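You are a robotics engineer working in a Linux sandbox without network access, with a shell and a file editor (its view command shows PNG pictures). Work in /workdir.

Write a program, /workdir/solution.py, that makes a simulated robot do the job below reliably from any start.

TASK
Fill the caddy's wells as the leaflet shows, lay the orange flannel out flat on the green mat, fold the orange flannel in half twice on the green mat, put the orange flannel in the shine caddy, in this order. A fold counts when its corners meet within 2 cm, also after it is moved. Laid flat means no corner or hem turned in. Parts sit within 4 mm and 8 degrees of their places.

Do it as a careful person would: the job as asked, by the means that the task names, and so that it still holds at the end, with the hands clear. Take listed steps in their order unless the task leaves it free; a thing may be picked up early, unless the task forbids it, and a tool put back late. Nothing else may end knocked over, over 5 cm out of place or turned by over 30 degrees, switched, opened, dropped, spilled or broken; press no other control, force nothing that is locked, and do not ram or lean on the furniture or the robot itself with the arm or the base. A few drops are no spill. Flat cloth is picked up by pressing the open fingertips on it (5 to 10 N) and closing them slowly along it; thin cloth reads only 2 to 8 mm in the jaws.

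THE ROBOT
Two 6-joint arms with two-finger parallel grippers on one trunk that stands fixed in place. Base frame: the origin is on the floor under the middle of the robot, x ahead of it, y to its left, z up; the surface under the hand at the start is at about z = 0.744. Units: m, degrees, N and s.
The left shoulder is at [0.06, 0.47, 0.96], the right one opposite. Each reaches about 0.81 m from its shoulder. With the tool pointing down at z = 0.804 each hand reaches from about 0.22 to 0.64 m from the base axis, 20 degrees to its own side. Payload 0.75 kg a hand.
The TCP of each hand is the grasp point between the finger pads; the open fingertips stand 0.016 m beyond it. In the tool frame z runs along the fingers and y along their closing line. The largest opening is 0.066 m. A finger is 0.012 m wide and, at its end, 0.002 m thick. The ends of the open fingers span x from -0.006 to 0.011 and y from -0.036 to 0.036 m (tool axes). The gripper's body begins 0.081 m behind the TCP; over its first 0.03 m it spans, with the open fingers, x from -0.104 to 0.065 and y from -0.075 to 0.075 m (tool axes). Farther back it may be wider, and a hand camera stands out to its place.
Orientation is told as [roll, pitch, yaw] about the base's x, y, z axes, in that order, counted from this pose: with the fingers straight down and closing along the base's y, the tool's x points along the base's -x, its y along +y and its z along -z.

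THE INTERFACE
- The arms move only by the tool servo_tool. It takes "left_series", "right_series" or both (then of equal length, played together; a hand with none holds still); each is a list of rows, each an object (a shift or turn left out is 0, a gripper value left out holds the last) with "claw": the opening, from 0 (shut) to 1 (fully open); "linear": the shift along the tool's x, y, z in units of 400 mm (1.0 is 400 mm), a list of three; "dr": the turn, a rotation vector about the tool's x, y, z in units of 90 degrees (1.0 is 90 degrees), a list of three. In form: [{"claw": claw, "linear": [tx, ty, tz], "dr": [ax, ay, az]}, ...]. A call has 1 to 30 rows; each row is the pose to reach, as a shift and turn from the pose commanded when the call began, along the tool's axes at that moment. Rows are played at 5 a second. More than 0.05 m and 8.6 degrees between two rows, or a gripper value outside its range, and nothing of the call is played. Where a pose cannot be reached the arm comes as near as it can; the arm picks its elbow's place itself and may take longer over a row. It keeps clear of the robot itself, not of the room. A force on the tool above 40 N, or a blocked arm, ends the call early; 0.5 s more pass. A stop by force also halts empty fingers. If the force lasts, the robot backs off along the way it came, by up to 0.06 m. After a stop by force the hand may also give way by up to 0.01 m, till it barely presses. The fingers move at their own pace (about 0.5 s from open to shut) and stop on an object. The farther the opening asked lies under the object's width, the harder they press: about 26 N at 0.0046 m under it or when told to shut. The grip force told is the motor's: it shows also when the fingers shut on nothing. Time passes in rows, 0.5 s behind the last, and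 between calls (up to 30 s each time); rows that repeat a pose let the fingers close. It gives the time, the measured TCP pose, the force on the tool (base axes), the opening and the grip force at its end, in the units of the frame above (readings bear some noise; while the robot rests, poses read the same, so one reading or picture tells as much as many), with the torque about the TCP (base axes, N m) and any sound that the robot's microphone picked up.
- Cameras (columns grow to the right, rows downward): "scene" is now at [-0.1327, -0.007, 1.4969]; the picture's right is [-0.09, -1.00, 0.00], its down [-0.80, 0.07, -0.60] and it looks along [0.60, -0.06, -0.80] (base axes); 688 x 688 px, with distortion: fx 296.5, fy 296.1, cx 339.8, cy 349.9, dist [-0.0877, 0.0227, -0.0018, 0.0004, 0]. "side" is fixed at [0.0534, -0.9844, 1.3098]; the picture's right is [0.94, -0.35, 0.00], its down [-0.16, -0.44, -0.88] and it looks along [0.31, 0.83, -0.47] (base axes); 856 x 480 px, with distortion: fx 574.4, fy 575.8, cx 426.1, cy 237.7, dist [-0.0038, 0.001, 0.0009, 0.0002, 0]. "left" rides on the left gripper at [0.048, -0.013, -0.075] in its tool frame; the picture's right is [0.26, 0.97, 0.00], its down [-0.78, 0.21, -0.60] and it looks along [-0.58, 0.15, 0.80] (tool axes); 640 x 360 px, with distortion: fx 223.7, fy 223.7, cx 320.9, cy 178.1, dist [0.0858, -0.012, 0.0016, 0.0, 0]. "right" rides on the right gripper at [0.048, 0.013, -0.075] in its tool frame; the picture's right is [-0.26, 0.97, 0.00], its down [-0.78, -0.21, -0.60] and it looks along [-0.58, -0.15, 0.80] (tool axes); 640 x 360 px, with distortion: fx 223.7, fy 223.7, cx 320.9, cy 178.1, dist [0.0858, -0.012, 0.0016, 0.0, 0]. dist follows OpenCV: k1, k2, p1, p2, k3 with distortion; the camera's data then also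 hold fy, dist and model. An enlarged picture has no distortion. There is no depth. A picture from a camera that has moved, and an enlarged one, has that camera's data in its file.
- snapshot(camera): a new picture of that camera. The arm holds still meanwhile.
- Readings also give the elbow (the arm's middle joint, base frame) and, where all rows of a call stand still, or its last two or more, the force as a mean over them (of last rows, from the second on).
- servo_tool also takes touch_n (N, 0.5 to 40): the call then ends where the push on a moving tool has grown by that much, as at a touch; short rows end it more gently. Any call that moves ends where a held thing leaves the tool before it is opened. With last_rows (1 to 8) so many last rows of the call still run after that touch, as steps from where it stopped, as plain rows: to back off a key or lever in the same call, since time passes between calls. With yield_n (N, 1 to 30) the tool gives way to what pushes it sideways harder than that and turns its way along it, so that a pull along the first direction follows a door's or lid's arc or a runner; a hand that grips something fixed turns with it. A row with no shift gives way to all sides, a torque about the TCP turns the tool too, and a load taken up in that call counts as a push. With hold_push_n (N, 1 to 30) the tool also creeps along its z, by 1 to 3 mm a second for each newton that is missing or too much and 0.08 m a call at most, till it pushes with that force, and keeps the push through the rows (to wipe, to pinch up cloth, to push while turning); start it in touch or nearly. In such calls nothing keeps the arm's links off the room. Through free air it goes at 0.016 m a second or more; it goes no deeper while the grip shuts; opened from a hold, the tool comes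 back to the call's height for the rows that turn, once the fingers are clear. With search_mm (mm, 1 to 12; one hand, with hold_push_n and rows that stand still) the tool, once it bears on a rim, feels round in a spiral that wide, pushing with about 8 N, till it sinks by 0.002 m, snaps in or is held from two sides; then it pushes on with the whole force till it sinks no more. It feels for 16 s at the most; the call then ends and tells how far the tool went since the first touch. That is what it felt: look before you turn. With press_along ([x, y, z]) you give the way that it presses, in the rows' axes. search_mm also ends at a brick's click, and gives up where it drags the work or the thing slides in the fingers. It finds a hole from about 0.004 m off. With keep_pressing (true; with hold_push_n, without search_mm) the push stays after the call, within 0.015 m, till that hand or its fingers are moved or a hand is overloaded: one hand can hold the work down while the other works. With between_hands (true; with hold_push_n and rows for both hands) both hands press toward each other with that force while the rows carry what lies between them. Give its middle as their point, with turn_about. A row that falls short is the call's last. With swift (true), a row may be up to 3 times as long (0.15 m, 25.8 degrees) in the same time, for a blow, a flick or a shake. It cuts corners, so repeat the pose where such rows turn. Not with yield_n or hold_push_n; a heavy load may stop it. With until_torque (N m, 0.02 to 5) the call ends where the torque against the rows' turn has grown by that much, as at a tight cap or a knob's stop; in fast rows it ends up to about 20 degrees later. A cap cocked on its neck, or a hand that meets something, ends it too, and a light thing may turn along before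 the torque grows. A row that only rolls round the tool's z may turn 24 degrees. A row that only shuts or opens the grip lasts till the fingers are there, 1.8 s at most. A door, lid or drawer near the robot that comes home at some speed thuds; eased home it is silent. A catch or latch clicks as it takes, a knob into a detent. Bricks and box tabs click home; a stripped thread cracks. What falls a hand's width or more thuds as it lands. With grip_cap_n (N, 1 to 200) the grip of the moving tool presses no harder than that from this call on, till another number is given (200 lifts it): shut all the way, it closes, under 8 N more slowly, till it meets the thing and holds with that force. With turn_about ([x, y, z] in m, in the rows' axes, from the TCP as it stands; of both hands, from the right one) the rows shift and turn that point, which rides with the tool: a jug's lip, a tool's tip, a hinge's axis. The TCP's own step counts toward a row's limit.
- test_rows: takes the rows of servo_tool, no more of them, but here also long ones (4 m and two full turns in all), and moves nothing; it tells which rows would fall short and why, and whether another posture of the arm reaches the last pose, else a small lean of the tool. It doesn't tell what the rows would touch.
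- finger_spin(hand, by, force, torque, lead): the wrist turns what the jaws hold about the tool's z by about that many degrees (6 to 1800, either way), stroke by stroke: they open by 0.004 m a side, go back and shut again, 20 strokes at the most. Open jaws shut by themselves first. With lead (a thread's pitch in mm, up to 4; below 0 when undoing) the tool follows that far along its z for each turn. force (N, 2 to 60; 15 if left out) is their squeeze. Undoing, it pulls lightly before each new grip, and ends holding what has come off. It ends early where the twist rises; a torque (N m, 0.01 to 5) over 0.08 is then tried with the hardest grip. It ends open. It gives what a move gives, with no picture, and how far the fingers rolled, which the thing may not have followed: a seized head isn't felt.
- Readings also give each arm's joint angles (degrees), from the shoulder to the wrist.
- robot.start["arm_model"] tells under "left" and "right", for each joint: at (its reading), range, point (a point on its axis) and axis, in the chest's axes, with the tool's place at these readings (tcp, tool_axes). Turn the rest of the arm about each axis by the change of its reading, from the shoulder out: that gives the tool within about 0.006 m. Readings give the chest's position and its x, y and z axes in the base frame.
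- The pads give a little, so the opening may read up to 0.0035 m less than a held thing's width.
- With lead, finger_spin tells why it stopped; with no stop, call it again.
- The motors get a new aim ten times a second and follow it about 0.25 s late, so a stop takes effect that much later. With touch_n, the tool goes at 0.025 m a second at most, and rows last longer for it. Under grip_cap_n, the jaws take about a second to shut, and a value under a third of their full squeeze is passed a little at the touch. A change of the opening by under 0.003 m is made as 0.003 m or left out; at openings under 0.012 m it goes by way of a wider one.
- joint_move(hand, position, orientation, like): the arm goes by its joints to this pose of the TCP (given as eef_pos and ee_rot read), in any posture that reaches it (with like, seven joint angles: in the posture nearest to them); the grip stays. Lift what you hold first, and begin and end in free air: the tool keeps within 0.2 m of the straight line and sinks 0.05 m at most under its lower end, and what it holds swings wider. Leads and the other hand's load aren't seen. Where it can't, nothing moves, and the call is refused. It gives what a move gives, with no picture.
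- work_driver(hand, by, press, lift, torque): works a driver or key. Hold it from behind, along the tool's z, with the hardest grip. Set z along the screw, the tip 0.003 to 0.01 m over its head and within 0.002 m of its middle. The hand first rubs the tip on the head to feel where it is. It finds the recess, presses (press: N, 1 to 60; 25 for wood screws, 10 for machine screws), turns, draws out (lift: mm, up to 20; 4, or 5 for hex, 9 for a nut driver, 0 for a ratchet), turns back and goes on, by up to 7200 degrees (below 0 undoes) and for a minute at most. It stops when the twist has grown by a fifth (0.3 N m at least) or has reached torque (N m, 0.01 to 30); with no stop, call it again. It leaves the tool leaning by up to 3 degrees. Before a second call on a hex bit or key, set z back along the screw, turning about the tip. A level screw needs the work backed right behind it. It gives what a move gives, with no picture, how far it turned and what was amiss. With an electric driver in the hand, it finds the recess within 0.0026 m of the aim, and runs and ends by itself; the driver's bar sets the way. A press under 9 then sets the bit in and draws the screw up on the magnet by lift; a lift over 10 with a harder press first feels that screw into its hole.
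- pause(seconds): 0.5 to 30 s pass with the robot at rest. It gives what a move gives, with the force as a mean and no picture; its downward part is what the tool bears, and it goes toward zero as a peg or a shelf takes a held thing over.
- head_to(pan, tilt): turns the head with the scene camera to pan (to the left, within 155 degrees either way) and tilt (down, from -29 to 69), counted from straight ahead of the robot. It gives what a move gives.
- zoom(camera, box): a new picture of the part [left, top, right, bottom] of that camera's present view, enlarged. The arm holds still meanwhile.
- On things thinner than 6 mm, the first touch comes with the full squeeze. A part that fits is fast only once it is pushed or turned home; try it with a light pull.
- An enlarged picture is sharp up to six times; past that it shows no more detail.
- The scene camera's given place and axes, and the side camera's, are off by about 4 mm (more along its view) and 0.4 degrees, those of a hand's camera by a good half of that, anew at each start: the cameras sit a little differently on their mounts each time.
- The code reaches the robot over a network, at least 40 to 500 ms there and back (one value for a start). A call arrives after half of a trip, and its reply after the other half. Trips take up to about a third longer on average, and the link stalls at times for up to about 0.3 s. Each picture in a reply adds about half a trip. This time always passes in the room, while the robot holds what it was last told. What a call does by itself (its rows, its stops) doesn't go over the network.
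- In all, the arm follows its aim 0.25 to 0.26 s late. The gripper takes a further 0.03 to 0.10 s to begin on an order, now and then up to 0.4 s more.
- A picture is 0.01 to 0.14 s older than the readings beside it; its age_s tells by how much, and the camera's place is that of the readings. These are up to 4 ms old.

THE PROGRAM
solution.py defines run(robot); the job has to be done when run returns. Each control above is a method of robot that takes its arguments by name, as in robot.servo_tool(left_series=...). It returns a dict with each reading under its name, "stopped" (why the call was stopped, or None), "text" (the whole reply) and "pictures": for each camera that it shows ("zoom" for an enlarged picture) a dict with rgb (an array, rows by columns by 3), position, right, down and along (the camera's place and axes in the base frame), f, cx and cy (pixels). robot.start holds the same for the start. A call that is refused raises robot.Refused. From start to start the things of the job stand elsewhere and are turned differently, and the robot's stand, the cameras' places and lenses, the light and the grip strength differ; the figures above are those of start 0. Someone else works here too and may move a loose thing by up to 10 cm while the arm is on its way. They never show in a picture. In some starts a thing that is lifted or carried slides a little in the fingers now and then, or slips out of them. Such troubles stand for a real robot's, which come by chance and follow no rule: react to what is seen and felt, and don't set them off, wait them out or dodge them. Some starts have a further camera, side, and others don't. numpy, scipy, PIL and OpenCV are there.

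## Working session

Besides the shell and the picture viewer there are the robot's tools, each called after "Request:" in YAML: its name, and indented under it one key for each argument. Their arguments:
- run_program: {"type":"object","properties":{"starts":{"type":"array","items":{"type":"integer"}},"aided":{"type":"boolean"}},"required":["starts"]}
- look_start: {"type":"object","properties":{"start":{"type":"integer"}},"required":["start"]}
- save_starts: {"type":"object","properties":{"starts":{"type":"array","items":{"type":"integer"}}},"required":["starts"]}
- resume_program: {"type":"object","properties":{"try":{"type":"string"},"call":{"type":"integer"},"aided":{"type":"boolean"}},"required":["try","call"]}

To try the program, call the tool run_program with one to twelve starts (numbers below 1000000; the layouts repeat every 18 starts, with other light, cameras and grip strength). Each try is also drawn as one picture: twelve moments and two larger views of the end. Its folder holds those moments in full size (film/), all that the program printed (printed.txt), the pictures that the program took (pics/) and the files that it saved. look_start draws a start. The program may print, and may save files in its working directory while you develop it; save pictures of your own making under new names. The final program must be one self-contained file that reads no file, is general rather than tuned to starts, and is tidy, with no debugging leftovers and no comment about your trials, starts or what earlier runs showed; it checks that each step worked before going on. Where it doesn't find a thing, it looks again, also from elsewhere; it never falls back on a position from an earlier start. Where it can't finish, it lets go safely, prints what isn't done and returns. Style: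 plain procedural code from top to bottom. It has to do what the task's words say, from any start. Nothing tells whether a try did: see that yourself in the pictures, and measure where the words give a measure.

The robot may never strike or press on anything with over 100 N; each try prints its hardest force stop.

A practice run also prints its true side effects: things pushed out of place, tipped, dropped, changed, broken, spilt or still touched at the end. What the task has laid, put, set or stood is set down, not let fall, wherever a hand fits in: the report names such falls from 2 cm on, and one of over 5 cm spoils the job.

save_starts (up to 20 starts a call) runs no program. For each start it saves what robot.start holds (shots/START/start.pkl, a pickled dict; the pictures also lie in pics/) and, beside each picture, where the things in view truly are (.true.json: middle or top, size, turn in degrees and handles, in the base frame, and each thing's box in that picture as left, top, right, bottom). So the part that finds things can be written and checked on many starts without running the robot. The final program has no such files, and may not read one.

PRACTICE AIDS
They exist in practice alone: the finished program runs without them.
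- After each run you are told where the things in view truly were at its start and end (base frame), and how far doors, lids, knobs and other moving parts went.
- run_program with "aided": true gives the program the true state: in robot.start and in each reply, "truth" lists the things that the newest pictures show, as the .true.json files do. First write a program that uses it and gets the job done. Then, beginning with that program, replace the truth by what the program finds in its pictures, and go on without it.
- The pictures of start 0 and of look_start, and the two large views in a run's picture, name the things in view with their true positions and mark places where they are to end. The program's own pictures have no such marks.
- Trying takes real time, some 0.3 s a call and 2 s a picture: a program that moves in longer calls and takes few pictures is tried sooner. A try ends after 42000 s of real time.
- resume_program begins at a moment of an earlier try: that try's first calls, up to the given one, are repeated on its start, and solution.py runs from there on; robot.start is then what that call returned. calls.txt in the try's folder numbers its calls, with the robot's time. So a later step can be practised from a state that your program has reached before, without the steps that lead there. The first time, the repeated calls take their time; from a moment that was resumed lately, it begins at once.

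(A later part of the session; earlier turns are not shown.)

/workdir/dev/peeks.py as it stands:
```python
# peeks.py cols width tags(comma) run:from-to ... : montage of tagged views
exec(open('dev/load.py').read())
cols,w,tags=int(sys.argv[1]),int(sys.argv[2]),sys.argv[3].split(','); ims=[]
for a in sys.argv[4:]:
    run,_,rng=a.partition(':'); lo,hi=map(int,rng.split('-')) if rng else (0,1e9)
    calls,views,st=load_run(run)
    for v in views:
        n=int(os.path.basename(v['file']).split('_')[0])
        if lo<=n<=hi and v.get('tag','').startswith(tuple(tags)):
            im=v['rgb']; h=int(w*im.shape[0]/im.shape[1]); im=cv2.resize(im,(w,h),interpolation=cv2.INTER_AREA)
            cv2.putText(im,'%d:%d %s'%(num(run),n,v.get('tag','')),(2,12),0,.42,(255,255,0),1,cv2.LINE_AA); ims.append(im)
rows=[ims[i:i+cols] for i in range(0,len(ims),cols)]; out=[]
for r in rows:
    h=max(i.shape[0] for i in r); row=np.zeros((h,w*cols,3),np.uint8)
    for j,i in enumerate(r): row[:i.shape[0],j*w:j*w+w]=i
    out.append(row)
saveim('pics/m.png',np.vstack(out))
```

```bash
cd /workdir && ls dev/[0-9]*_*.py && wc -l dev/[0-9]*_*.py solution.py && cat dev/60_fold.py && cat dev/e52.py
```

```text
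dev/10_core.py
dev/20_survey.py
dev/25_hands.py
dev/30_parts.py
dev/35_flannel.py
dev/40_cloth.py
dev/45_hems.py
dev/50_flatten.py
dev/60_fold.py
dev/70_stow.py
dev/80_job.py
   459 dev/10_core.py
   368 dev/20_survey.py
   126 dev/25_hands.py
   502 dev/30_parts.py
   192 dev/35_flannel.py
   165 dev/40_cloth.py
   147 dev/45_hems.py
   151 dev/50_flatten.py
   159 dev/60_fold.py
    35 dev/70_stow.py
    35 dev/80_job.py
  2478 solution.py
  4817 total


# ---------------------------------------------------------------- folding

# Reach from the near hem and height of both hands as they carry that hem onto the far one.
FOLD_PATH = ((0.06, 0.06), (0.1, 0.088), (0.14, 0.092), (0.175, 0.072), (0.2, 0.042), (0.215, 0.022), (0.228, 0.014))


def folding_hand():
    """The hand that reaches both ends of the doubled flannel best."""
    return "left" if state["mat"][1] > 0.04 else "right"


def fold_place():
    """The frame at the middle of the closed edge of the doubled flannel: on the mat, toward the folding hand."""
    room = MAT_HALF - np.array([FLANNEL / 4 + 0.025, FLANNEL / 2 + 0.01, 0.0])
    middle = np.clip(to_frame(state["mat"], [0.385, 0.09 * SIDE[folding_hand()], 0.0]), -room, room)
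    return np.r_[from_frame(state["mat"], middle - [FLANNEL / 4, 0, 0])[:2], state["mat"][2]]


def top_corner(flannel, number, height):
    """Where a corner of the top layer belongs, at a height over the mat, as its stripes tell; and the ways along its hems."""
    before, corner, after = (flannel["box"][(number + k) % 4] for k in (-1, 0, 1))
    ways = level(after - corner), level(before - corner)
    depths = np.r_[stripe_depths(flannel, corner + 0.115 * ways[1], corner + 0.025 * ways[1], 1),
                   stripe_depths(flannel, corner + 0.025 * ways[0], corner + 0.115 * ways[0], 1)]
    point = corner + (depths - FIRST_STRIPE + 0.003) @ ways
    point = point + height * (state["lens"]["position"] - point) / (state["lens"]["position"] - point)[2]
    log("TOP", number, np.round(1000 * depths), point)
    return point, ways


def first_fold(flannel):
    """Both hands pinch the ends of the near hem, carry it onto the far one and sweep the gathered flap over."""
    spots = near_spots(flannel)
    poses, span = hem_grips(spots), line_of(spots["left"][0], spots["right"][0])[2]
    if poses is None:
        slide_flannel(flannel, work_place()) or open_out(flannel)
    elif pinch_hem(poses, spots):
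        middle, across, _ = line_of(*(top_corner(flannel, number, 0.0)[0] for number in (1, 2)))
        hem = np.r_[middle[:2], flannel["frame"][2]]
        hem[:2] = from_frame(hem, [0.0, to_frame(hem, (spots["left"][0] + spots["right"][0]) / 2)[1], 0.0])[:2]
        carry_hem(hem, FOLD_PATH, span, 0.015)
        peek(HANDS, "laid")
        sweep_hem(hem, FOLD_PATH[-1][0], span, 0.007)


def is_doubled(flannel):
    """Whether the flannel lies folded once. The upper layer's stripe shows where its hem lies."""
    depths = stripe_depths(flannel, *flannel["box"][1:3])
    log("DOUBLED", depths)
    return (flannel["gaps"].max() < 0.025 and np.abs(flannel["sides"][::2] - FLANNEL - 0.005).max() < 0.018
            and np.abs(flannel["sides"][1::2] - FLANNEL / 2 - 0.01).max() < 0.02
            and np.abs(depths - FLANNEL / 2 + FIRST_STRIPE).max() < 0.018)


def draw_near(flannel):
    """Slides the doubled flannel by its closed edge to where one hand reaches all of it."""
    middle, across, _ = line_of(*flannel["box"][1:3])
    ends = [[0.03, 0.1, CLOTH_Z], [0.03, -0.1, CLOTH_Z]]
    if not drag(from_frame(np.r_[middle[:2], across - math.pi / 2], ends), from_frame(fold_place(), ends)):
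        raise Trouble("the doubled flannel is out of reach")


def iron(flannel, number, height, hems):
    """Strokes a corner of the top layer out across one or both of its hems."""
    corner, ways = top_corner(flannel, number, height)
    for hem in hems:
        stroke(corner + 0.016 * ways[hem] + 0.002 * ways[1 - hem], -ways[1 - hem])


def covered(point):
    """The share of the mat round a point that the flannel covers, as the scene camera sees it."""
    view = scene_zoom(corners_of(np.r_[point[:2], 0.0], (0.06, 0.06), CLOTH_Z))
    VIEWS[-1][1]["tag"] = "look near"
    return np.mean(tints_at(view, level_grid(point - 0.012, point + 0.012, CELL, CLOTH_Z))[0] > 0.6)


def shortfall(target, along, way):
    """How far the carried layers would end short of the hem that runs along from a target, as their stripe tells."""
    low, high = target + 0.04 * along - 0.08 * way - 0.065, target + 0.04 * along - 0.08 * way + 0.065
    grid = level_grid(low, high, CELL, CLOTH_Z + 0.01)
    warmth, redness, _ = tints_at(scene_zoom(corners_of(np.r_[(low + high)[:2] / 2, 0.0], (0.1, 0.1), CLOTH_Z)), grid)
    VIEWS[-1][1]["tag"] = "look laid"; cloth("laid")
    if np.mean(warmth > 0.9) < 0.1:
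        return 0.0
    start = target - 0.025 * way
    depth = stripe_depths({"grid": grid, "stripes": stripes_in(warmth, redness, warmth > 0.9)},
                          start + 0.065 * along, start + 0.008 * along, 1)[0]
    log("STRIPE %.0f" % (1000 * depth + 25))
    return depth + 0.025 - FIRST_STRIPE


def second_fold(flannel):
    """One hand pinches both layers in the middle of the right hem and carries it onto the left one.

    The finger that stood outside the hem then sweeps the gathered flap over."""
    hand, (beside, target, corner, far) = folding_hand(), flannel["box"]
    start, end = corner + STYLE["grip"] * unit(far - corner), target + STYLE["grip"] * unit(beside - target)
    way, facing, flap, width = level(end - start), bearing(far - corner), 0.044, 0.056
    pose = pressing(hand, start + (flap - width / 2) * way, facing, 0, 3.0 * way)
    if pose is None:
        raise Trouble("the flannel's hem is out of reach")

    def over(share, height, beyond=0.0, spread=0.0):
        point = at_height(start + flap * way + share * (end - start - 2 * flap * way) + beyond * way, MAT_Z + height)
        tilt = np.degrees(attitude(pose[1])[1] @ heading(facing)) * heading(facing)
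        return carrying(hand, point + spread * carrying(hand, point + spread * way, facing, tilt)[1][:, 1], facing, tilt)

    approach({hand: pose})
    if not pinch({hand: pose}, {hand: (width / 2 + 0.001) * way}, width, 10.0, 0.02 * UP + 0.01 * way):
        return
    arc = [over(0.24, 0.066), over(0.47, 0.086), over(0.62, 0.084), over(0.8, 0.06), over(0.95, 0.03), over(1.0, 0.016)]
    follow({hand: arc}, step=0.015)
    settle([hand], 0.001, 2)
    share = covered(start + 0.03 * way + 0.02 * heading(facing))
    log("THICK %.4f covered %.2f" % (thickness(hand), share))
    if share > 0.3:  # the lower layer stayed behind
        follow({hand: [*arc[-2::-1], over(0.1, 0.035), over(0.0, 0.014, -0.012)]}, step=0.015)
        move(hand, *over(0.0, 0.014, -0.032), step=0.004, jaws=0.04)
    else:
        more = np.clip(0.9 * shortfall(target, level(beside - target), way), -0.003, 0.03)
        move(hand, *over(1.0, 0.014, more), step=0.005)
        shortfall(target, level(beside - target), way)
        move(hand, *over(1.0, 0.014, more, 0.02), step=0.004, jaws=0.04)
        follow({hand: [over(1.0, 0.016, more + 0.022, 0.02), over(1.0, 0.012, more + 0.042, 0.02)]}, step=0.007)
    go(goals([hand]), 0.065 * UP, step=0.02)


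def is_quartered(flannel):
    return flannel["gaps"].max() < 0.018 and np.abs(flannel["sides"] - FLANNEL / 2 - 0.005).max() < 0.02


def turn_packet(flannel):
    """Presses both fingertips on the twice folded flannel and turns it, so that its open corner faces the robot."""
    middle = surface_at(flannel["box"].mean(0))
    hand = nearer_first(middle)[0]
    facing = bearing(outward(hand, middle))
    path = [pressing(hand, middle, facing + angle) for angle in np.linspace(-math.pi / 4, math.pi / 4, 7)]
    if None in path:
        raise Trouble("the folded flannel is out of reach")
    approach({hand: path[0]})
    go({hand: path[0]}, 0.03 * UP, step=0.02, jaws=FULL_OPENING)
    press({hand: path[0]}, 4.0)
    follow({hand: path[1:]}, step=0.008)
    rise([hand], 0.06 * UP)


def closed_corner(flannel):
    """The number of the corner where both folds meet. It lies far right, and to the right once it has been drawn."""
    return np.argmax(flannel["box"] @ heading(-1.17))


def press_corners(flannel):
    """Pats down the place where the four corners of the twice folded flannel meet, and looks at it again."""
    corner = flannel["box"][closed_corner(flannel) - 2]
    pat(corner + 0.018 * level(flannel["box"].mean(0) - corner))
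    park(HANDS)
    return seen("look patted")[0]

def after(tag):
    release()
    return seen("look " + tag)[0]

def folds(f):
    first_fold(f)
    f = after("first_fold")
    is_doubled(f)
    draw_near(f)
    f = after("drawn fold")
    iron(f, 0, 0.003, [1]); iron(f, 3, 0.003, [0])
    f = after("ironed fold")
    is_doubled(f)
    f = carry_out(second_fold, f, is_doubled, is_quartered) or seen("look second_fold")[0]
    turn_packet(f)
    f = after("turned fold")
    iron(f, 1, 0.007, [0])
    f = after("ironed a")
    iron(f, 1, 0.007, [1])
    f = after("ironed b")
    c, ways = top_corner(f, 1, 0.007)
    crimp(c + 0.02 * ways[0] + 0.025 * ways[1], ways[1])
    f = after("crimped a")
    f = carry_out(stow, f, lambda f: f["middle"][1] > state["caddy"][1] + 0.2, is_stowed) or seen("look stow")[0]
    press_corners(f)
    log("PAIRS", pairs(cloth("end")))

@guarded
def run(robot):
    if "SAVED" in globals():
        restore(robot)
    else:
        prepare(robot)
    PEEK.update(["laid"])
    STYLE["rounds"] = 10
    folds(lay_flat())
```

```bash
cd /workdir && cat dev/40_*.py dev/45_hems.py
```

```text
# ---------------------------------------------------------------- handling cloth


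def pressing(hand, point, facing, pitch=0, tilt=np.zeros(3)):
    """A free pose with both fingertips on the surface at a point, pitched about as asked, or None."""
    for lean in sorted(range(-44, 45, 2), key=lambda lean: abs(lean - pitch)):
        heel = 0.0035 + 0.003 * abs(math.sin(math.radians(lean)))
        pose = leaning(hand, surface_at(point) + heel * UP, facing, heading(facing), [lean], tilt)
        if pose is not None:
            return pose
    return None


def thickness(hand):
    """What the shut jaws hold, with what their squeeze takes away."""
    return opening(hand) + 0.000022 * state["readings"][hand + "_finger_force"]


def holding(hands):
    return all(opening(hand) > 0.001 for hand in hands)


def bear_down(hands, push):
    """Has the motors press the fingertips straight down with a force, where they stand."""
    aims = {}
    for hand in hands:
        q, first = readings_for(hand, *state["goal"][hand]), state["aim"][hand]
        state["push"][hand], state["going"][hand] = push, np.array([0.0, push > 0, 0.0, 0.0, 0.0, 0.0])
        aims[hand] = [blend(hand, first, motor_aim(hand, q, state["going"][hand]), share, False) for share in (0.25, 0.5, 0.75, 1.0)]
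    play(aims)


def slide_jaws(shifts, width):
    """Brings the pressing jaws slowly to a width, while each hand moves by its shift. Near their end they shut at once."""
    first, starts, push = max(opening(hand) for hand in shifts), goals(shifts), max(state["push"].values())
    for _ in range(4):
        now = max(opening(hand) for hand in shifts)
        widths = np.linspace(now, width, math.ceil(abs(width - now) / 0.0045 + 1e-6) + 1)[1:]
        widths = np.repeat(np.r_[widths[:-1][widths[:-1] > 0.012], width], 2)
        shares = (np.convolve(np.r_[now, widths], [0.5, 0.5], "valid") - first) / (width - first)
        if not follow({hand: [shifted(starts[hand], shift * share) for share in shares] for hand, shift in shifts.items()},
                      widths=widths)["stopped"]:
            break
        for hand, shift in shifts.items():
            state["goal"][hand] = shifted(starts[hand], shift * (opening(hand) - first) / (width - first))
        bear_down(shifts, push)
    set_jaws({hand: width for hand in shifts})


def rise(hands, shift):
    """Lifts the hands off the surface that they pressed on."""
    bear_down(hands, 0.0)
    go(goals(hands), shift, step=0.012)


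def press(poses, push):
    """Sets the fingertips down exactly, from just above, and presses."""
    go(poses, 0.004 * UP, step=0.007)
    settle(poses, 0.0008, 3)
    go(poses, step=0.004)
    bear_down(poses, push)


def pinch(poses, shifts, width, push=8.0, lift=0.02 * UP):
    """From above their poses, presses the open fingertips on the cloth, closes them along it and lifts a little.

    Each hand moves by its shift as the jaws gather the cloth. One that stays empty tries again, more firmly."""
    empty = poses
    for more in (0.0, 3.0):
        go(empty, 0.025 * UP, step=0.02, jaws=width)
        press(empty, push + more)
        peek(empty, "push")
        slide_jaws({hand: shifts[hand] for hand in empty}, 0.0)
        peek(empty, "shut")
        rise(empty, lift)
        peek(empty, "up")
        empty = {hand: pose for hand, pose in empty.items() if thickness(hand) < 0.0017}
        if not empty:
            return True
    return False


def let_go(hands):
    """Opens the jaws over the cloth and lifts them clear of it."""
    set_jaws({hand: 0.04 for hand in hands}, 4)
    go(goals(hands), 0.06 * UP, step=0.02)


def pat(point):
    """Presses the cloth down at a point with the shut fingertips of the nearer hand."""
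    hand = nearer_first(point)[0]
    pose = pressing(hand, point, bearing(outward(hand, point)))
    if pose is not None:
        approach({hand: pose}, 0.1)
        go({hand: pose}, 0.04 * UP, step=0.02, jaws=0.0)
        settle([hand], 0.001, 2)
        go({hand: pose}, 0.003 * UP, step=0.006)
        bear_down([hand], 10.0)
        rise([hand], 0.08 * UP)


def stroke(end, way, push=6.0):
    """One finger holds the cloth down while the other strokes it along a way to an end. False if no hand reaches it."""
    for pitch, hand in itertools.product((0, 14, 28), nearer_first(end)):
        facing = bearing(way) + math.copysign(math.pi / 2, np.cross(way, outward(hand, end))[2])
        last = pressing(hand, end - FULL_OPENING / 2 * way, facing, pitch, 2.5 * way)
        first = last and shifted(last, -0.028 * way)
        if first and is_free(hand, *first):
            log("STROKE", hand, end, "%.0f" % math.degrees(facing), pitch)
            park([other(hand)])
            approach({hand: first})
            go({hand: first}, 0.03 * UP, step=0.02, jaws=FULL_OPENING - 0.056)
            press({hand: first}, push)
            go({hand: last}, 0.001 * UP, step=0.003, jaws=FULL_OPENING)
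            peek([hand], "swept")
            rise([hand], 0.06 * UP)
            return True
    return False


def crimp(point, way):
    """Raises a low ridge at a point and opens it again, so that a hem that stood up beside it lies down."""
    for pitch, hand in itertools.product((0, 14, 28), nearer_first(point)):
        facing = bearing(way) + math.copysign(math.pi / 2, np.cross(way, outward(hand, point))[2])
        pose = pressing(hand, point, facing, pitch)
        if pose is not None:
            approach({hand: pose})
            go({hand: pose}, 0.03 * UP, step=0.02, jaws=0.038)
            press({hand: pose}, 8.0)
            set_jaws({hand: 0.022}, 6)
            set_jaws({hand: 0.044}, 8)
            rise([hand], 0.06 * UP)
            return


def smooth_corner(flannel):
    """Strokes outward over the corner that lacks most."""
    corner, gap = flannel["box"][flannel["gaps"].argmax()], flannel["gaps"].max()
    way = level(corner - flannel["middle"])
    return stroke(corner - max(0.003, 2 * gap - 0.045) * way, way)


def drag(starts, ends):
    """Presses the shut fingertips of both hands on the cloth at two points and slides it. False if they can't reach."""
    for hands, facing in itertools.product((HANDS, HANDS[::-1]), np.radians([70, 55, 40, 25, 10])):
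        first, last = ({hand: pressing(hand, point, -SIDE[hand] * facing, 10) for hand, point in zip(hands, points)}
                       for points in (starts, ends))
        if None not in [*first.values(), *last.values()] and apart(first) and apart(last):
            approach(first)
            go(first, 0.02 * UP, step=0.02, jaws=0.0)
            press(first, 5.0)
            go(last, step=0.008)
            rise(HANDS, 0.06 * UP)
            return True
    return False


def slide_flannel(flannel, place):
    """Draws the open flannel to a place by the two corners that lead. False if the hands can't do that."""
    corners = corners_of((0.0, 0.0, 0.0), (0.105, 0.105), CLOTH_Z)
    lead = corners[np.argsort(corners @ to_frame(flannel["frame"], np.r_[place[:2], 0.0]))[2:]]
    lead = lead[np.argsort(-lead[:, 1])]
    return drag(from_frame(flannel["frame"], lead), from_frame(place, lead))


# ---------------------------------------------------------------- holding the flannel by a hem

HEM = 0.03  # how much of a hem is gathered into the jaws
HEM_WIDTH = 0.04
SIDE_GAP = 0.018  # how far from its ends both hands pinch a hem
HANGING = 0.24  # how far the flannel hangs down from them
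FACE_TO_FACE = {"left": math.pi, "right": 0.0}
# Reach and rise of the hands as the free hem meets the mat. It has to brush the mat first, or it tucks under.
BRUSH = ((-0.087, 0.042), (-0.087, 0.022), (-0.04, 0.009), (0.008, -0.004), (0.053, -0.036), (0.097, -0.077), (0.14, -0.108),
         (0.18, -0.132))


def line_of(left, right):
    """The middle, bearing and length of the line from a point on the right to one on the left."""
    return (left + right) / 2, bearing(left - right), np.linalg.norm((left - right)[:2])


def hem_spot(hem, index):
    """A point of a hem, and the way into the flannel from there."""
    near = hem[max(index - 14, 0):index + 15]
    return near.mean(0), np.cross(UP, level(near[-1] - near[0]))


def hem_grip(hand, spot, toward, pitch):
    """A pose with the open jaws astride a hem at a spot, facing along the hem toward a point, or None."""
    point, inward = spot
    inside, along = point + (HEM - HEM_WIDTH / 2) * inward, np.cross(inward, UP)
    if np.all(np.abs(to_frame(state["caddy"], inside)[:2]) < CADDY_HALF + 0.025):
        return None
    return pressing(hand, inside, bearing(along if along @ (toward - point) > 0 else -along), pitch)


def hem_grips(spots):
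    """Poses of both hands at two spots of a hem, or None if they have no room there."""
    for pitch in (14, 22, 30):
        poses = {hand: hem_grip(hand, spots[hand], spots[other(hand)][0], pitch) for hand in HANDS}
        if None in poses.values():
            break
        if apart(poses):
            return poses
    return None


def pinch_hem(poses, spots):
    """Gathers a hem against the fingers that stand on the cloth. False, with the hands clear, if one stays empty."""
    approach({hand: shifted(pose, -0.015 * heading(attitude(pose[1])[0])) for hand, pose in poses.items()})
    if pinch(poses, {hand: (HEM_WIDTH / 2 + 0.001) * spots[hand][1] for hand in poses}, HEM_WIDTH):
        log("HEM", ["%.4f" % thickness(hand) for hand in poses])
        return True
    let_go(poses)
    return False


def hem_hold(place, reach, height, span):
    """Poses of the hands that face each other, span apart, at a height over the mat and so far beyond a place."""
    middle, across = from_frame(place, [reach, 0.0, MAT_Z + height]), place[2] + math.pi / 2
    for least in range(0, 50, 6):
        poses = {hand: carrying(hand, middle + SIDE[hand] * span / 2 * heading(across), across + FACE_TO_FACE[hand],
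                                14 * heading(across + FACE_TO_FACE[hand]), least) for hand in HANDS}
        if apart(poses):
            break
    return poses


def carry_hem(place, stages, span, step):
    """Takes the hem in both hands through stages, each a reach beyond a place and a height."""
    path = [hem_hold(place, reach, height, span) for reach, height in stages]
    follow({hand: [poses[hand] for poses in path] for hand in HANDS}, step=step)


def brush_stages(place, length):
    """The stages that land a hem, this far below the hands, at a place. They keep clear of the robot's stand."""
    reaches, rises = np.transpose(BRUSH)
    lacking = np.maximum(PLATFORM_X + 0.025 - place[0] - reaches[:3], 0)
    return np.c_[reaches + np.r_[lacking, lacking[2] * np.array([0.6, 0.4, 0.2, 0.0, 0.0])], length + rises]


def lift_by_hem(poses, spots, span, place):
    """Both hands pinch a hem, peel the flannel off and carry it, this far apart, to a place. False if they missed."""
    if not pinch_hem(poses, spots):
        return False
    middle, across, _ = line_of(held_point("left"), held_point("right"))
    peeled = np.r_[(middle + 0.04 * (spots["left"][1] + spots["right"][1]))[:2], across - math.pi / 2]
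    reach, height = brush_stages(place, HANGING)[0]
    way = np.r_[from_frame(place, [reach, 0.0, 0.0])[:2] - peeled[:2], wrapped(place[2] - peeled[2])]
    path = [hem_hold(peeled, 0.0, 0.18, span)] + [hem_hold(peeled + share * way, 0.0, height, span) for share in np.linspace(0, 1, 5)]
    follow({hand: [poses[hand] for poses in path] for hand in HANDS}, step=0.025)
    return holding(HANDS)


def land_hem(place, span, lowerings):
    """Lands the free hem of the hanging flannel at a place, and again from other heights till it lies spread there.

    Gives the frame at the middle of that hem, or None if it isn't spread, and the frame that the hands went along."""
    region = corners_of(np.r_[from_frame(place, [0.03, 0, 0])[:2], place[2]], (0.1, FLANNEL / 2 + 0.05), CLOTH_Z)
    track, free, miss = place, None, np.zeros(3)
    for count, (lower, change) in enumerate(zip(lowerings, np.diff(lowerings, prepend=0.0))):
        track = np.r_[from_frame(track, [change, 0.0, 0.0] - miss)[:2], place[2]]
        stages = brush_stages(track, HANGING - lower)
        if count:
            carry_hem(track, [(0.09, stages[0, 1])], span, 0.03)
        carry_hem(track, stages[:2], span, 0.025)
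        peek(HANDS, "hang")
        carry_hem(track, stages[2:], span, 0.06)
        flannel = map_flannel(scene_zoom(region), region.min(0), region.max(0))
        VIEWS[-1][1]["tag"] = "look free"; cloth("free")
        if flannel is None or not holding(HANDS):
            return None, track
        left, right, flaw = near_hem(flannel, place[2])
        log("FREE", np.ravel([to_frame(place, c)[:2] for c in (left, right)]), "flaw %.3f" % flaw)
        middle, across, _ = line_of(left, right)
        free = np.r_[middle[:2], across - math.pi / 2] if flaw < SPREAD else None
        miss = to_frame(place, middle) * (flaw < SPREAD, flaw < 2 * SPREAD, 0.0)
        if free is not None and miss[0] > -0.017 and abs(miss[1]) < 0.012:
            break
    return free, track


def leaflet_room(start):
    """How far the hands may reach beyond a frame, short of the leaflet."""
    return MAT_HALF - 0.012 - to_frame(state["mat"], np.r_[start[:2], 0.0])[0]


def sweep_hem(start, reach, span, height):
    """Lets the hem go, so far beyond a frame, and sweeps its gathered flap over with the nearer fingers."""
    set_jaws({hand: 0.022 for hand in HANDS}, 3)
    end = min(reach + 0.048, leaflet_room(start))
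    carry_hem(start, [((reach + end) / 2, 0.015), (end, height)], span, 0.008)
    go(goals(HANDS), 0.045 * UP, step=0.02)


def lay_out(start, span):
    """Lays the rest of the flannel down beyond its landed hem."""
    reach = min(FLANNEL - HEM, leaflet_room(start))
    carry_hem(start, [(reach - 0.02, 0.06), (reach, 0.018)], span, 0.02)
    sweep_hem(start, reach, span, 0.01)


def near_spots(flannel):
    """The spots for both hands at the very ends of the near hem, so that its corners can't curl."""
    left, right, _ = near_hem(flannel, state["mat"][2])
    along, dents = level(right - left), dent_depths(flannel, left, right)
    ends = [end + SIDE[hand] * 0.012 * along + np.median(dent) * np.cross(UP, along)
            for hand, end, dent in zip(HANDS, (left, right), (dents[3:10], dents[-10:-3]))]
    return {hand: (end, np.cross(UP, level(ends[1] - ends[0]))) for hand, end in zip(HANDS, ends)}
```

Request:
resume_program:
  try: "101_start9"
  call: 294
  aided: true

```text
start 9: the program ran to its end; ended at 760 s after 181 calls; force stops 0; side effects: none; picture: runs/103_start9/film.png
truly, at the start (base frame, m): wax tin middle [0.348, 0.399, 0.753], turned 103.0 degrees; dauber middle [0.3, 0.301, 0.779], turned 110.0 degrees; cream jar middle [0.374, 0.479, 0.764], turned -29.0 degrees; edge dye bottle middle [0.424, 0.316, 0.777], turned 65.0 degrees; orange flannel middle [0.589, 0.411, 0.756], its own corners [[0.614, 0.402, 0.741], [0.597, 0.319, 0.741], [0.643, 0.329, 0.742], [0.491, 0.436, 0.741]], 34% lying open; green mat top [0.445, 0.065, 0.744], turned -90.0 degrees; caddy top [0.475, -0.26, 0.746], turned -90.0 degrees; shine caddy middle [0.435, -0.26, 0.756], turned -90.0 degrees; steel shank middle [0.38, 0.673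, 0.76], turned 0.0 degrees; heel dowel middle [0.473, 0.675, 0.769], turned 0.0 degrees; heel dowel middle [0.518, 0.675, 0.769], turned 0.0 degrees; rubber top piece middle [0.344, 0.735, 0.762], turned 0.0 degrees
truly, at the end (base frame, m): wax tin middle [0.332, -0.173, 0.759], turned 5.0 degrees; dauber middle [0.332, -0.237, 0.785], turned 94.0 degrees; cream jar middle [0.331, -0.295, 0.77], turned -92.0 degrees; edge dye bottle middle [0.331, -0.352, 0.783], turned 48.0 degrees; orange flannel middle [0.464, -0.259, 0.752], its own corners [[0.474, -0.157, 0.757], [0.457, -0.178, 0.749], [0.422, -0.182, 0.749], [0.441, -0.173, 0.748]], 29% lying open; green mat top [0.445, 0.065, 0.744], turned -90.0 degrees; caddy top [0.475, -0.259, 0.746], turned -90.0 degrees; steel shank middle [0.38, 0.673, 0.76], turned 0.0 degrees; rubber top piece middle [0.344, 0.735, 0.762], turned 0.0 degrees; heel dowel middle [0.473, 0.675, 0.769], turned 0.0 degrees; cork filler middle [0.447, 0.736, 0.76], turned 0.0 degrees; dark heel lift middle [0.344, 0.823, 0.761], turned 0.0 degrees; toe half middle [0.478, -0.698, 0.761], turned 0.0 degrees; heel dowel middle [0.518, 0.675, 0.769], turned 0.0 degrees; toe half middle [0.477, -0.782, 0.761], turned 0.0 degrees; dark heel lift middle [0.444, 0.823, 0.761], turned 0.0 degrees
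```

```bash
cd /workdir && cat runs/103_start9/log.txt | cut -c1-220 | head -80; python3 dev/peeks.py 5 300 "look round,look laid,look first_fold,look drawn,look ironed,look second_fold,look turned,look crimped,look stow,look patted" runs/103_start9
```

```text
294 t451 RESTORED 451.5
296 t451 CLOTH look round0 A 1.056 S [275. 278. 272. 283.] G [4. 1. 2. 2.] N 3 [  2.   1.   2.  -3.  -3.  -2. 273.] 0.98 [[0.58, 0.171, 0.759], [0.318, 0.173, 0.747], [0.312, -0.1, 0.745], [0.583, -0.095, 0.758]] top 0.7
296 t451 MARK look round0
296 t451 FLAT? dents 0.004 gaps 0.004 tucks 0.003
304 t465    push left [0.3217 0.1623 0.7476] miss [-1.5  0.7 -0.7] lean 14 Fz 8.8 w 0.0401 0.1
304 t465    push right [ 0.3158 -0.0895  0.7476] miss [-2.3 -1.7 -0.6] lean 14 Fz 13.6 w 0.0395 0.0
306 t469    shut left [0.3381 0.1594 0.7475] miss [-6.  -1.9 -0.8] lean 14 Fz 10.3 w 0.0021 4.0
306 t469    shut right [ 0.3323 -0.0859  0.7477] miss [-6.8  2.4 -0.5] lean 14 Fz 9.4 w 0.005 5.6
308 t472    up left [0.3429 0.1559 0.7709] miss [-1.2 -5.1  2.7] lean 14 Fz -5.5 w 0.002 3.7
308 t472    up right [ 0.3361 -0.0861  0.7694] miss [-3.   2.1  1.2] lean 14 Fz -5.2 w 0.0023 24.2
308 t472 HEM ['0.0021', '0.0028']
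308 t472 TOP 1 [66. 61.] [0.3137 0.1669 0.745 ]
308 t472 TOP 2 [62. 61.] [ 0.307  -0.1001  0.745 ]
309 t478    laid left [0.5341 0.1598 0.7606] miss [-2.6 -4.7  2.6] lean 14 Fz 2.1 w 0.002 3.7
309 t478    laid right [ 0.5383 -0.0828  0.7624] miss [-1.6  1.9  4.4] lean 18 Fz -0.8 w 0.0023 24.2
310 t478 CLOTH laid 0.52 [[0.574, 0.173, 0.758], [0.539, 0.166, 0.764], [0.542, -0.1, 0.764], [0.584, -0.095, 0.757]] top 0.773 sides [0.2682 0.0362 0.266  0.0429]
316 t488 CLOTH look first_fold A 0.554 S [275. 151. 281. 137.] G [3. 7. 2. 1.] N 9 [  3.   1.   4.  -9.  -8.   1. 280.] 0.53 [[0.577, 0.174, 0.757], [0.556, 0.169, 0.747], [0.58, -0.093, 0.751], [0.592, -0.093, 0.754]] t
316 t488 MARK look first_fold
316 t488 PAIRS [ 12.  24. 263. 265. 267. 267.]
316 t488 DOUBLED [0.057 0.056 0.062]
330 t513 CLOTH look drawn fold A 0.554 S [277. 154. 280. 134.] G [2. 6. 2. 3.] N 8 [  3.   1.   3.  -7.  -7.  -3. 281.] 0.53 [[0.464, 0.219, 0.757], [0.442, 0.219, 0.747], [0.445, -0.048, 0.751], [0.458, -0.05, 0.754]] t
330 t513 MARK look drawn fold
330 t513 PAIRS [ 13.  24. 267. 268. 269. 270.]
330 t513 TOP 0 [91. 68.] [0.4383 0.217  0.748 ]
330 t513 STROKE left [0.4357 0.2011 0.748 ] -92 0
339 t530    swept left [0.3973 0.1981 0.7484] miss [-5.2 -4.3 -0.1] lean 2 Fz 10.3 w 0.066 0.1
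341 t533 TOP 3 [64. 80.] [ 0.4383 -0.0492  0.748 ]
341 t533 STROKE right [ 0.437  -0.0331  0.748 ] 89 0
351 t554    swept right [ 0.3992 -0.0287  0.7491] miss [-4.7  3.8  0.6] lean 2 Fz 7.6 w 0.066 0.1
356 t562 CLOTH look ironed fold A 0.551 S [276. 156. 273. 134.] G [3. 5. 0. 4.] N 6 [  2.   2.   4.  -5.  -6.  -3. 275.] 0.52 [[0.461, 0.218, 0.757], [0.441, 0.218, 0.747], [0.441, -0.047, 0.751], [0.452, -0.051, 0.754]]
356 t562 MARK look ironed fold
356 t562 PAIRS [ 12.  22. 265. 266. 269. 269.]
356 t562 DOUBLED [0.06  0.058 0.058]
364 t575    push left [ 0.3952 -0.0337  0.7471] miss [-1.1  0.9 -1.4] lean 20 Fz 10.0 w 0.0564 0.2
366 t581    shut left [ 0.3883 -0.01    0.7482] miss [-7.  -4.2 -0.2] lean 20 Fz 3.5 w 0.0052 6.1
368 t584    up left [0.396  0.0049 0.7684] miss [ 0.5  0.3 -0.2] lean 20 Fz -4.0 w 0.0044 4.6
372 t590 THICK 0.0045 covered 0.00
373 t590 CLOTH laid 0.28 [[0.463, 0.215, 0.757], [0.441, 0.217, 0.747], [0.436, 0.178, 0.769], [0.44, 0.161, 0.771]] top 0.79 sides [0.0603 0.0242 0.0451 0.0176]
373 t590 STRIPE 90
375 t592 CLOTH laid 0.25 [[0.463, 0.215, 0.757], [0.441, 0.218, 0.747], [0.436, 0.202, 0.768], [0.441, 0.185, 0.769]] top 0.789 sides [0.0391 0.0244 0.0269 0.0177]
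375 t592 STRIPE 119
381 t602 CLOTH look second_fold A 0.299 S [146. 150. 146. 157.] G [22. 18.  5.  0.] N 89 [ 18.   3.  32.   6.  11. -44. 143.] 0.28 [[0.463, 0.215, 0.757], [0.441, 0.218, 0.747], [0.43, 0.247, 0.748], [0.444, 0.237, 0.748
381 t602 MARK look second_fold
381 t602 PAIRS [17. 19. 24. 30. 31. 47.]
381 t602 DOUBLED [0.069 0.074 0.021]
383 t602 CLOTH look second_fold A 0.299 S [145. 151. 146. 157.] G [21. 19.  5.  0.] N 89 [ 18.   3.  32.   6.  11. -44. 144.] 0.28 [[0.463, 0.215, 0.757], [0.441, 0.218, 0.747], [0.43, 0.247, 0.748], [0.444, 0.237, 0.748
383 t602 MARK look second_fold.
383 t602 PAIRS [17. 19. 24. 30. 31. 47.]
397 t628 CLOTH look turned fold A 0.302 S [155. 160. 148. 138.] G [ 4. 22.  2.  8.] N 84 [ 18.   6.  26.   3.   1.   0. 150.] 0.29 [[0.351, 0.244, 0.757], [0.348, 0.222, 0.747], [0.318, 0.211, 0.747], [0.328, 0.226, 0.74
397 t628 MARK look turned fold
397 t628 PAIRS [18. 20. 24. 32. 32. 48.]
397 t628 TOP 1 [78. 67.] [0.3199 0.2281 0.752 ]
397 t628 STROKE left [0.3235 0.2121 0.752 ] 269 0
406 t644    swept left [0.3592 0.2119 0.7506] miss [2.5 0.4 2.1] lean 2 Fz 0.7 w 0.066 0.1
411 t652 CLOTH look ironed a A 0.304 S [155. 163. 149. 138.] G [ 5. 22.  2.  8.] N 85 [ 16.   7.  28.   6.   3.   0. 149.] 0.28 [[0.351, 0.245, 0.757], [0.348, 0.223, 0.747], [0.319, 0.212, 0.747], [0.329, 0.229, 0.745]]
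411 t652 MARK look ironed a
411 t652 TOP 1 [78. 68.] [0.3201 0.2292 0.752 ]
411 t652 STROKE left [0.3364 0.2271 0.752 ] 7 0
420 t666    swept left [0.34   0.194  0.7505] miss [-0.3 -0.2  2.1] lean 3 Fz 0.8 w 0.066 0.0
425 t674 CLOTH look ironed b A 0.309 S [155. 165. 147. 143.] G [ 6. 22.  6.  7.] N 87 [ 15.   8.  21.  10.   7.   5. 145.] 0.29 [[0.354, 0.242, 0.757], [0.352, 0.219, 0.747], [0.323, 0.209, 0.748], [0.333, 0.226, 0.745]]
425 t674 MARK look ironed b
425 t674 TOP 1 [77. 72.] [0.3246 0.226  0.752 ]
434 t690 STOPPED servo_tool stopped in row 6 (left hand): the held thing left the tool; the commanded pose is now the measured one
441 t702 CLOTH look crimped a A 0.310 S [156. 164. 149. 145.] G [ 6. 24.  8.  7.] N 86 [ 19.   9.  28.  10.   7.   6. 147.] 0.29 [[0.367, 0.241, 0.757], [0.364, 0.219, 0.747], [0.336, 0.211, 0.746], [0.349, 0.227, 0.746]
441 t702 MARK look crimped a
451 t716    push right [0.4696 0.0942 0.751 ] miss [ 0.8 -1.   1.4] lean 44 Fz 9.3 w 0.0493 0.0
453 t721    shut right [0.4649 0.1029 0.7513] miss [10.7 -9.7  1.8] lean 44 Fz 13.6 w 0.0039 6.8
455 t723    up right [0.4596 0.1057 0.7591] miss [ 5.4 -7.  -2.5] lean 44 Fz -6.2 w 0.003 5.2
455 t723 THICK 0.0031
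455 t723 CLOTH up 0.26 [[0.374, 0.232, 0.757], [0.371, 0.21, 0.747], [0.342, 0.202, 0.746], [0.356, 0.218, 0.746]] top 0.786 sides [0.0253 0.0244 0.0301 0.0213]
457 t733 CLOTH laid 0.27 [[0.472, -0.159, 0.759], [0.456, -0.18, 0.749], [0.422, -0.185, 0.749], [0.441, -0.175, 0.748]] top 0.781 sides [0.0366 0.0282 0.0344 0.0215]
462 t740 CLOTH look stow A 0.276 S [134. 159. 154. 126.] G [14. 20.  2. 15.] N 86 [ 18.  19.  20.  23.   5. -25. 147.] 0.29 [[0.473, -0.158, 0.759], [0.457, -0.178, 0.749], [0.422, -0.182, 0.749], [0.441, -0.173, 0.748]]
462 t740 MARK look stow
464 t740 CLOTH look stow A 0.276 S [134. 158. 154. 127.] G [13. 20.  1. 15.] N 86 [ 18.  19.  20.  23.   4. -26. 147.] 0.29 [[0.473, -0.158, 0.759], [0.457, -0.178, 0.749], [0.422, -0.182, 0.749], [0.441, -0.173, 0.748]]
464 t740 MARK look stow.
475 t759 CLOTH look patted A 0.277 S [135. 161. 156. 123.] G [16. 21.  1. 12.] N 86 [ 18.  19.  20.  23.   4. -25. 147.] 0.29 [[0.474, -0.157, 0.757], [0.457, -0.178, 0.749], [0.422, -0.182, 0.749], [0.441, -0.173, 0.748
475 t759 MARK look patted
475 t759 CLOTH end 0.29 [[0.474, -0.157, 0.757], [0.457, -0.178, 0.749], [0.422, -0.182, 0.749], [0.441, -0.173, 0.748]] top 0.789 sides [0.0378 0.0282 0.0352 0.021 ]
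475 t759 PAIRS [17. 21. 28. 35. 38. 58.]
```

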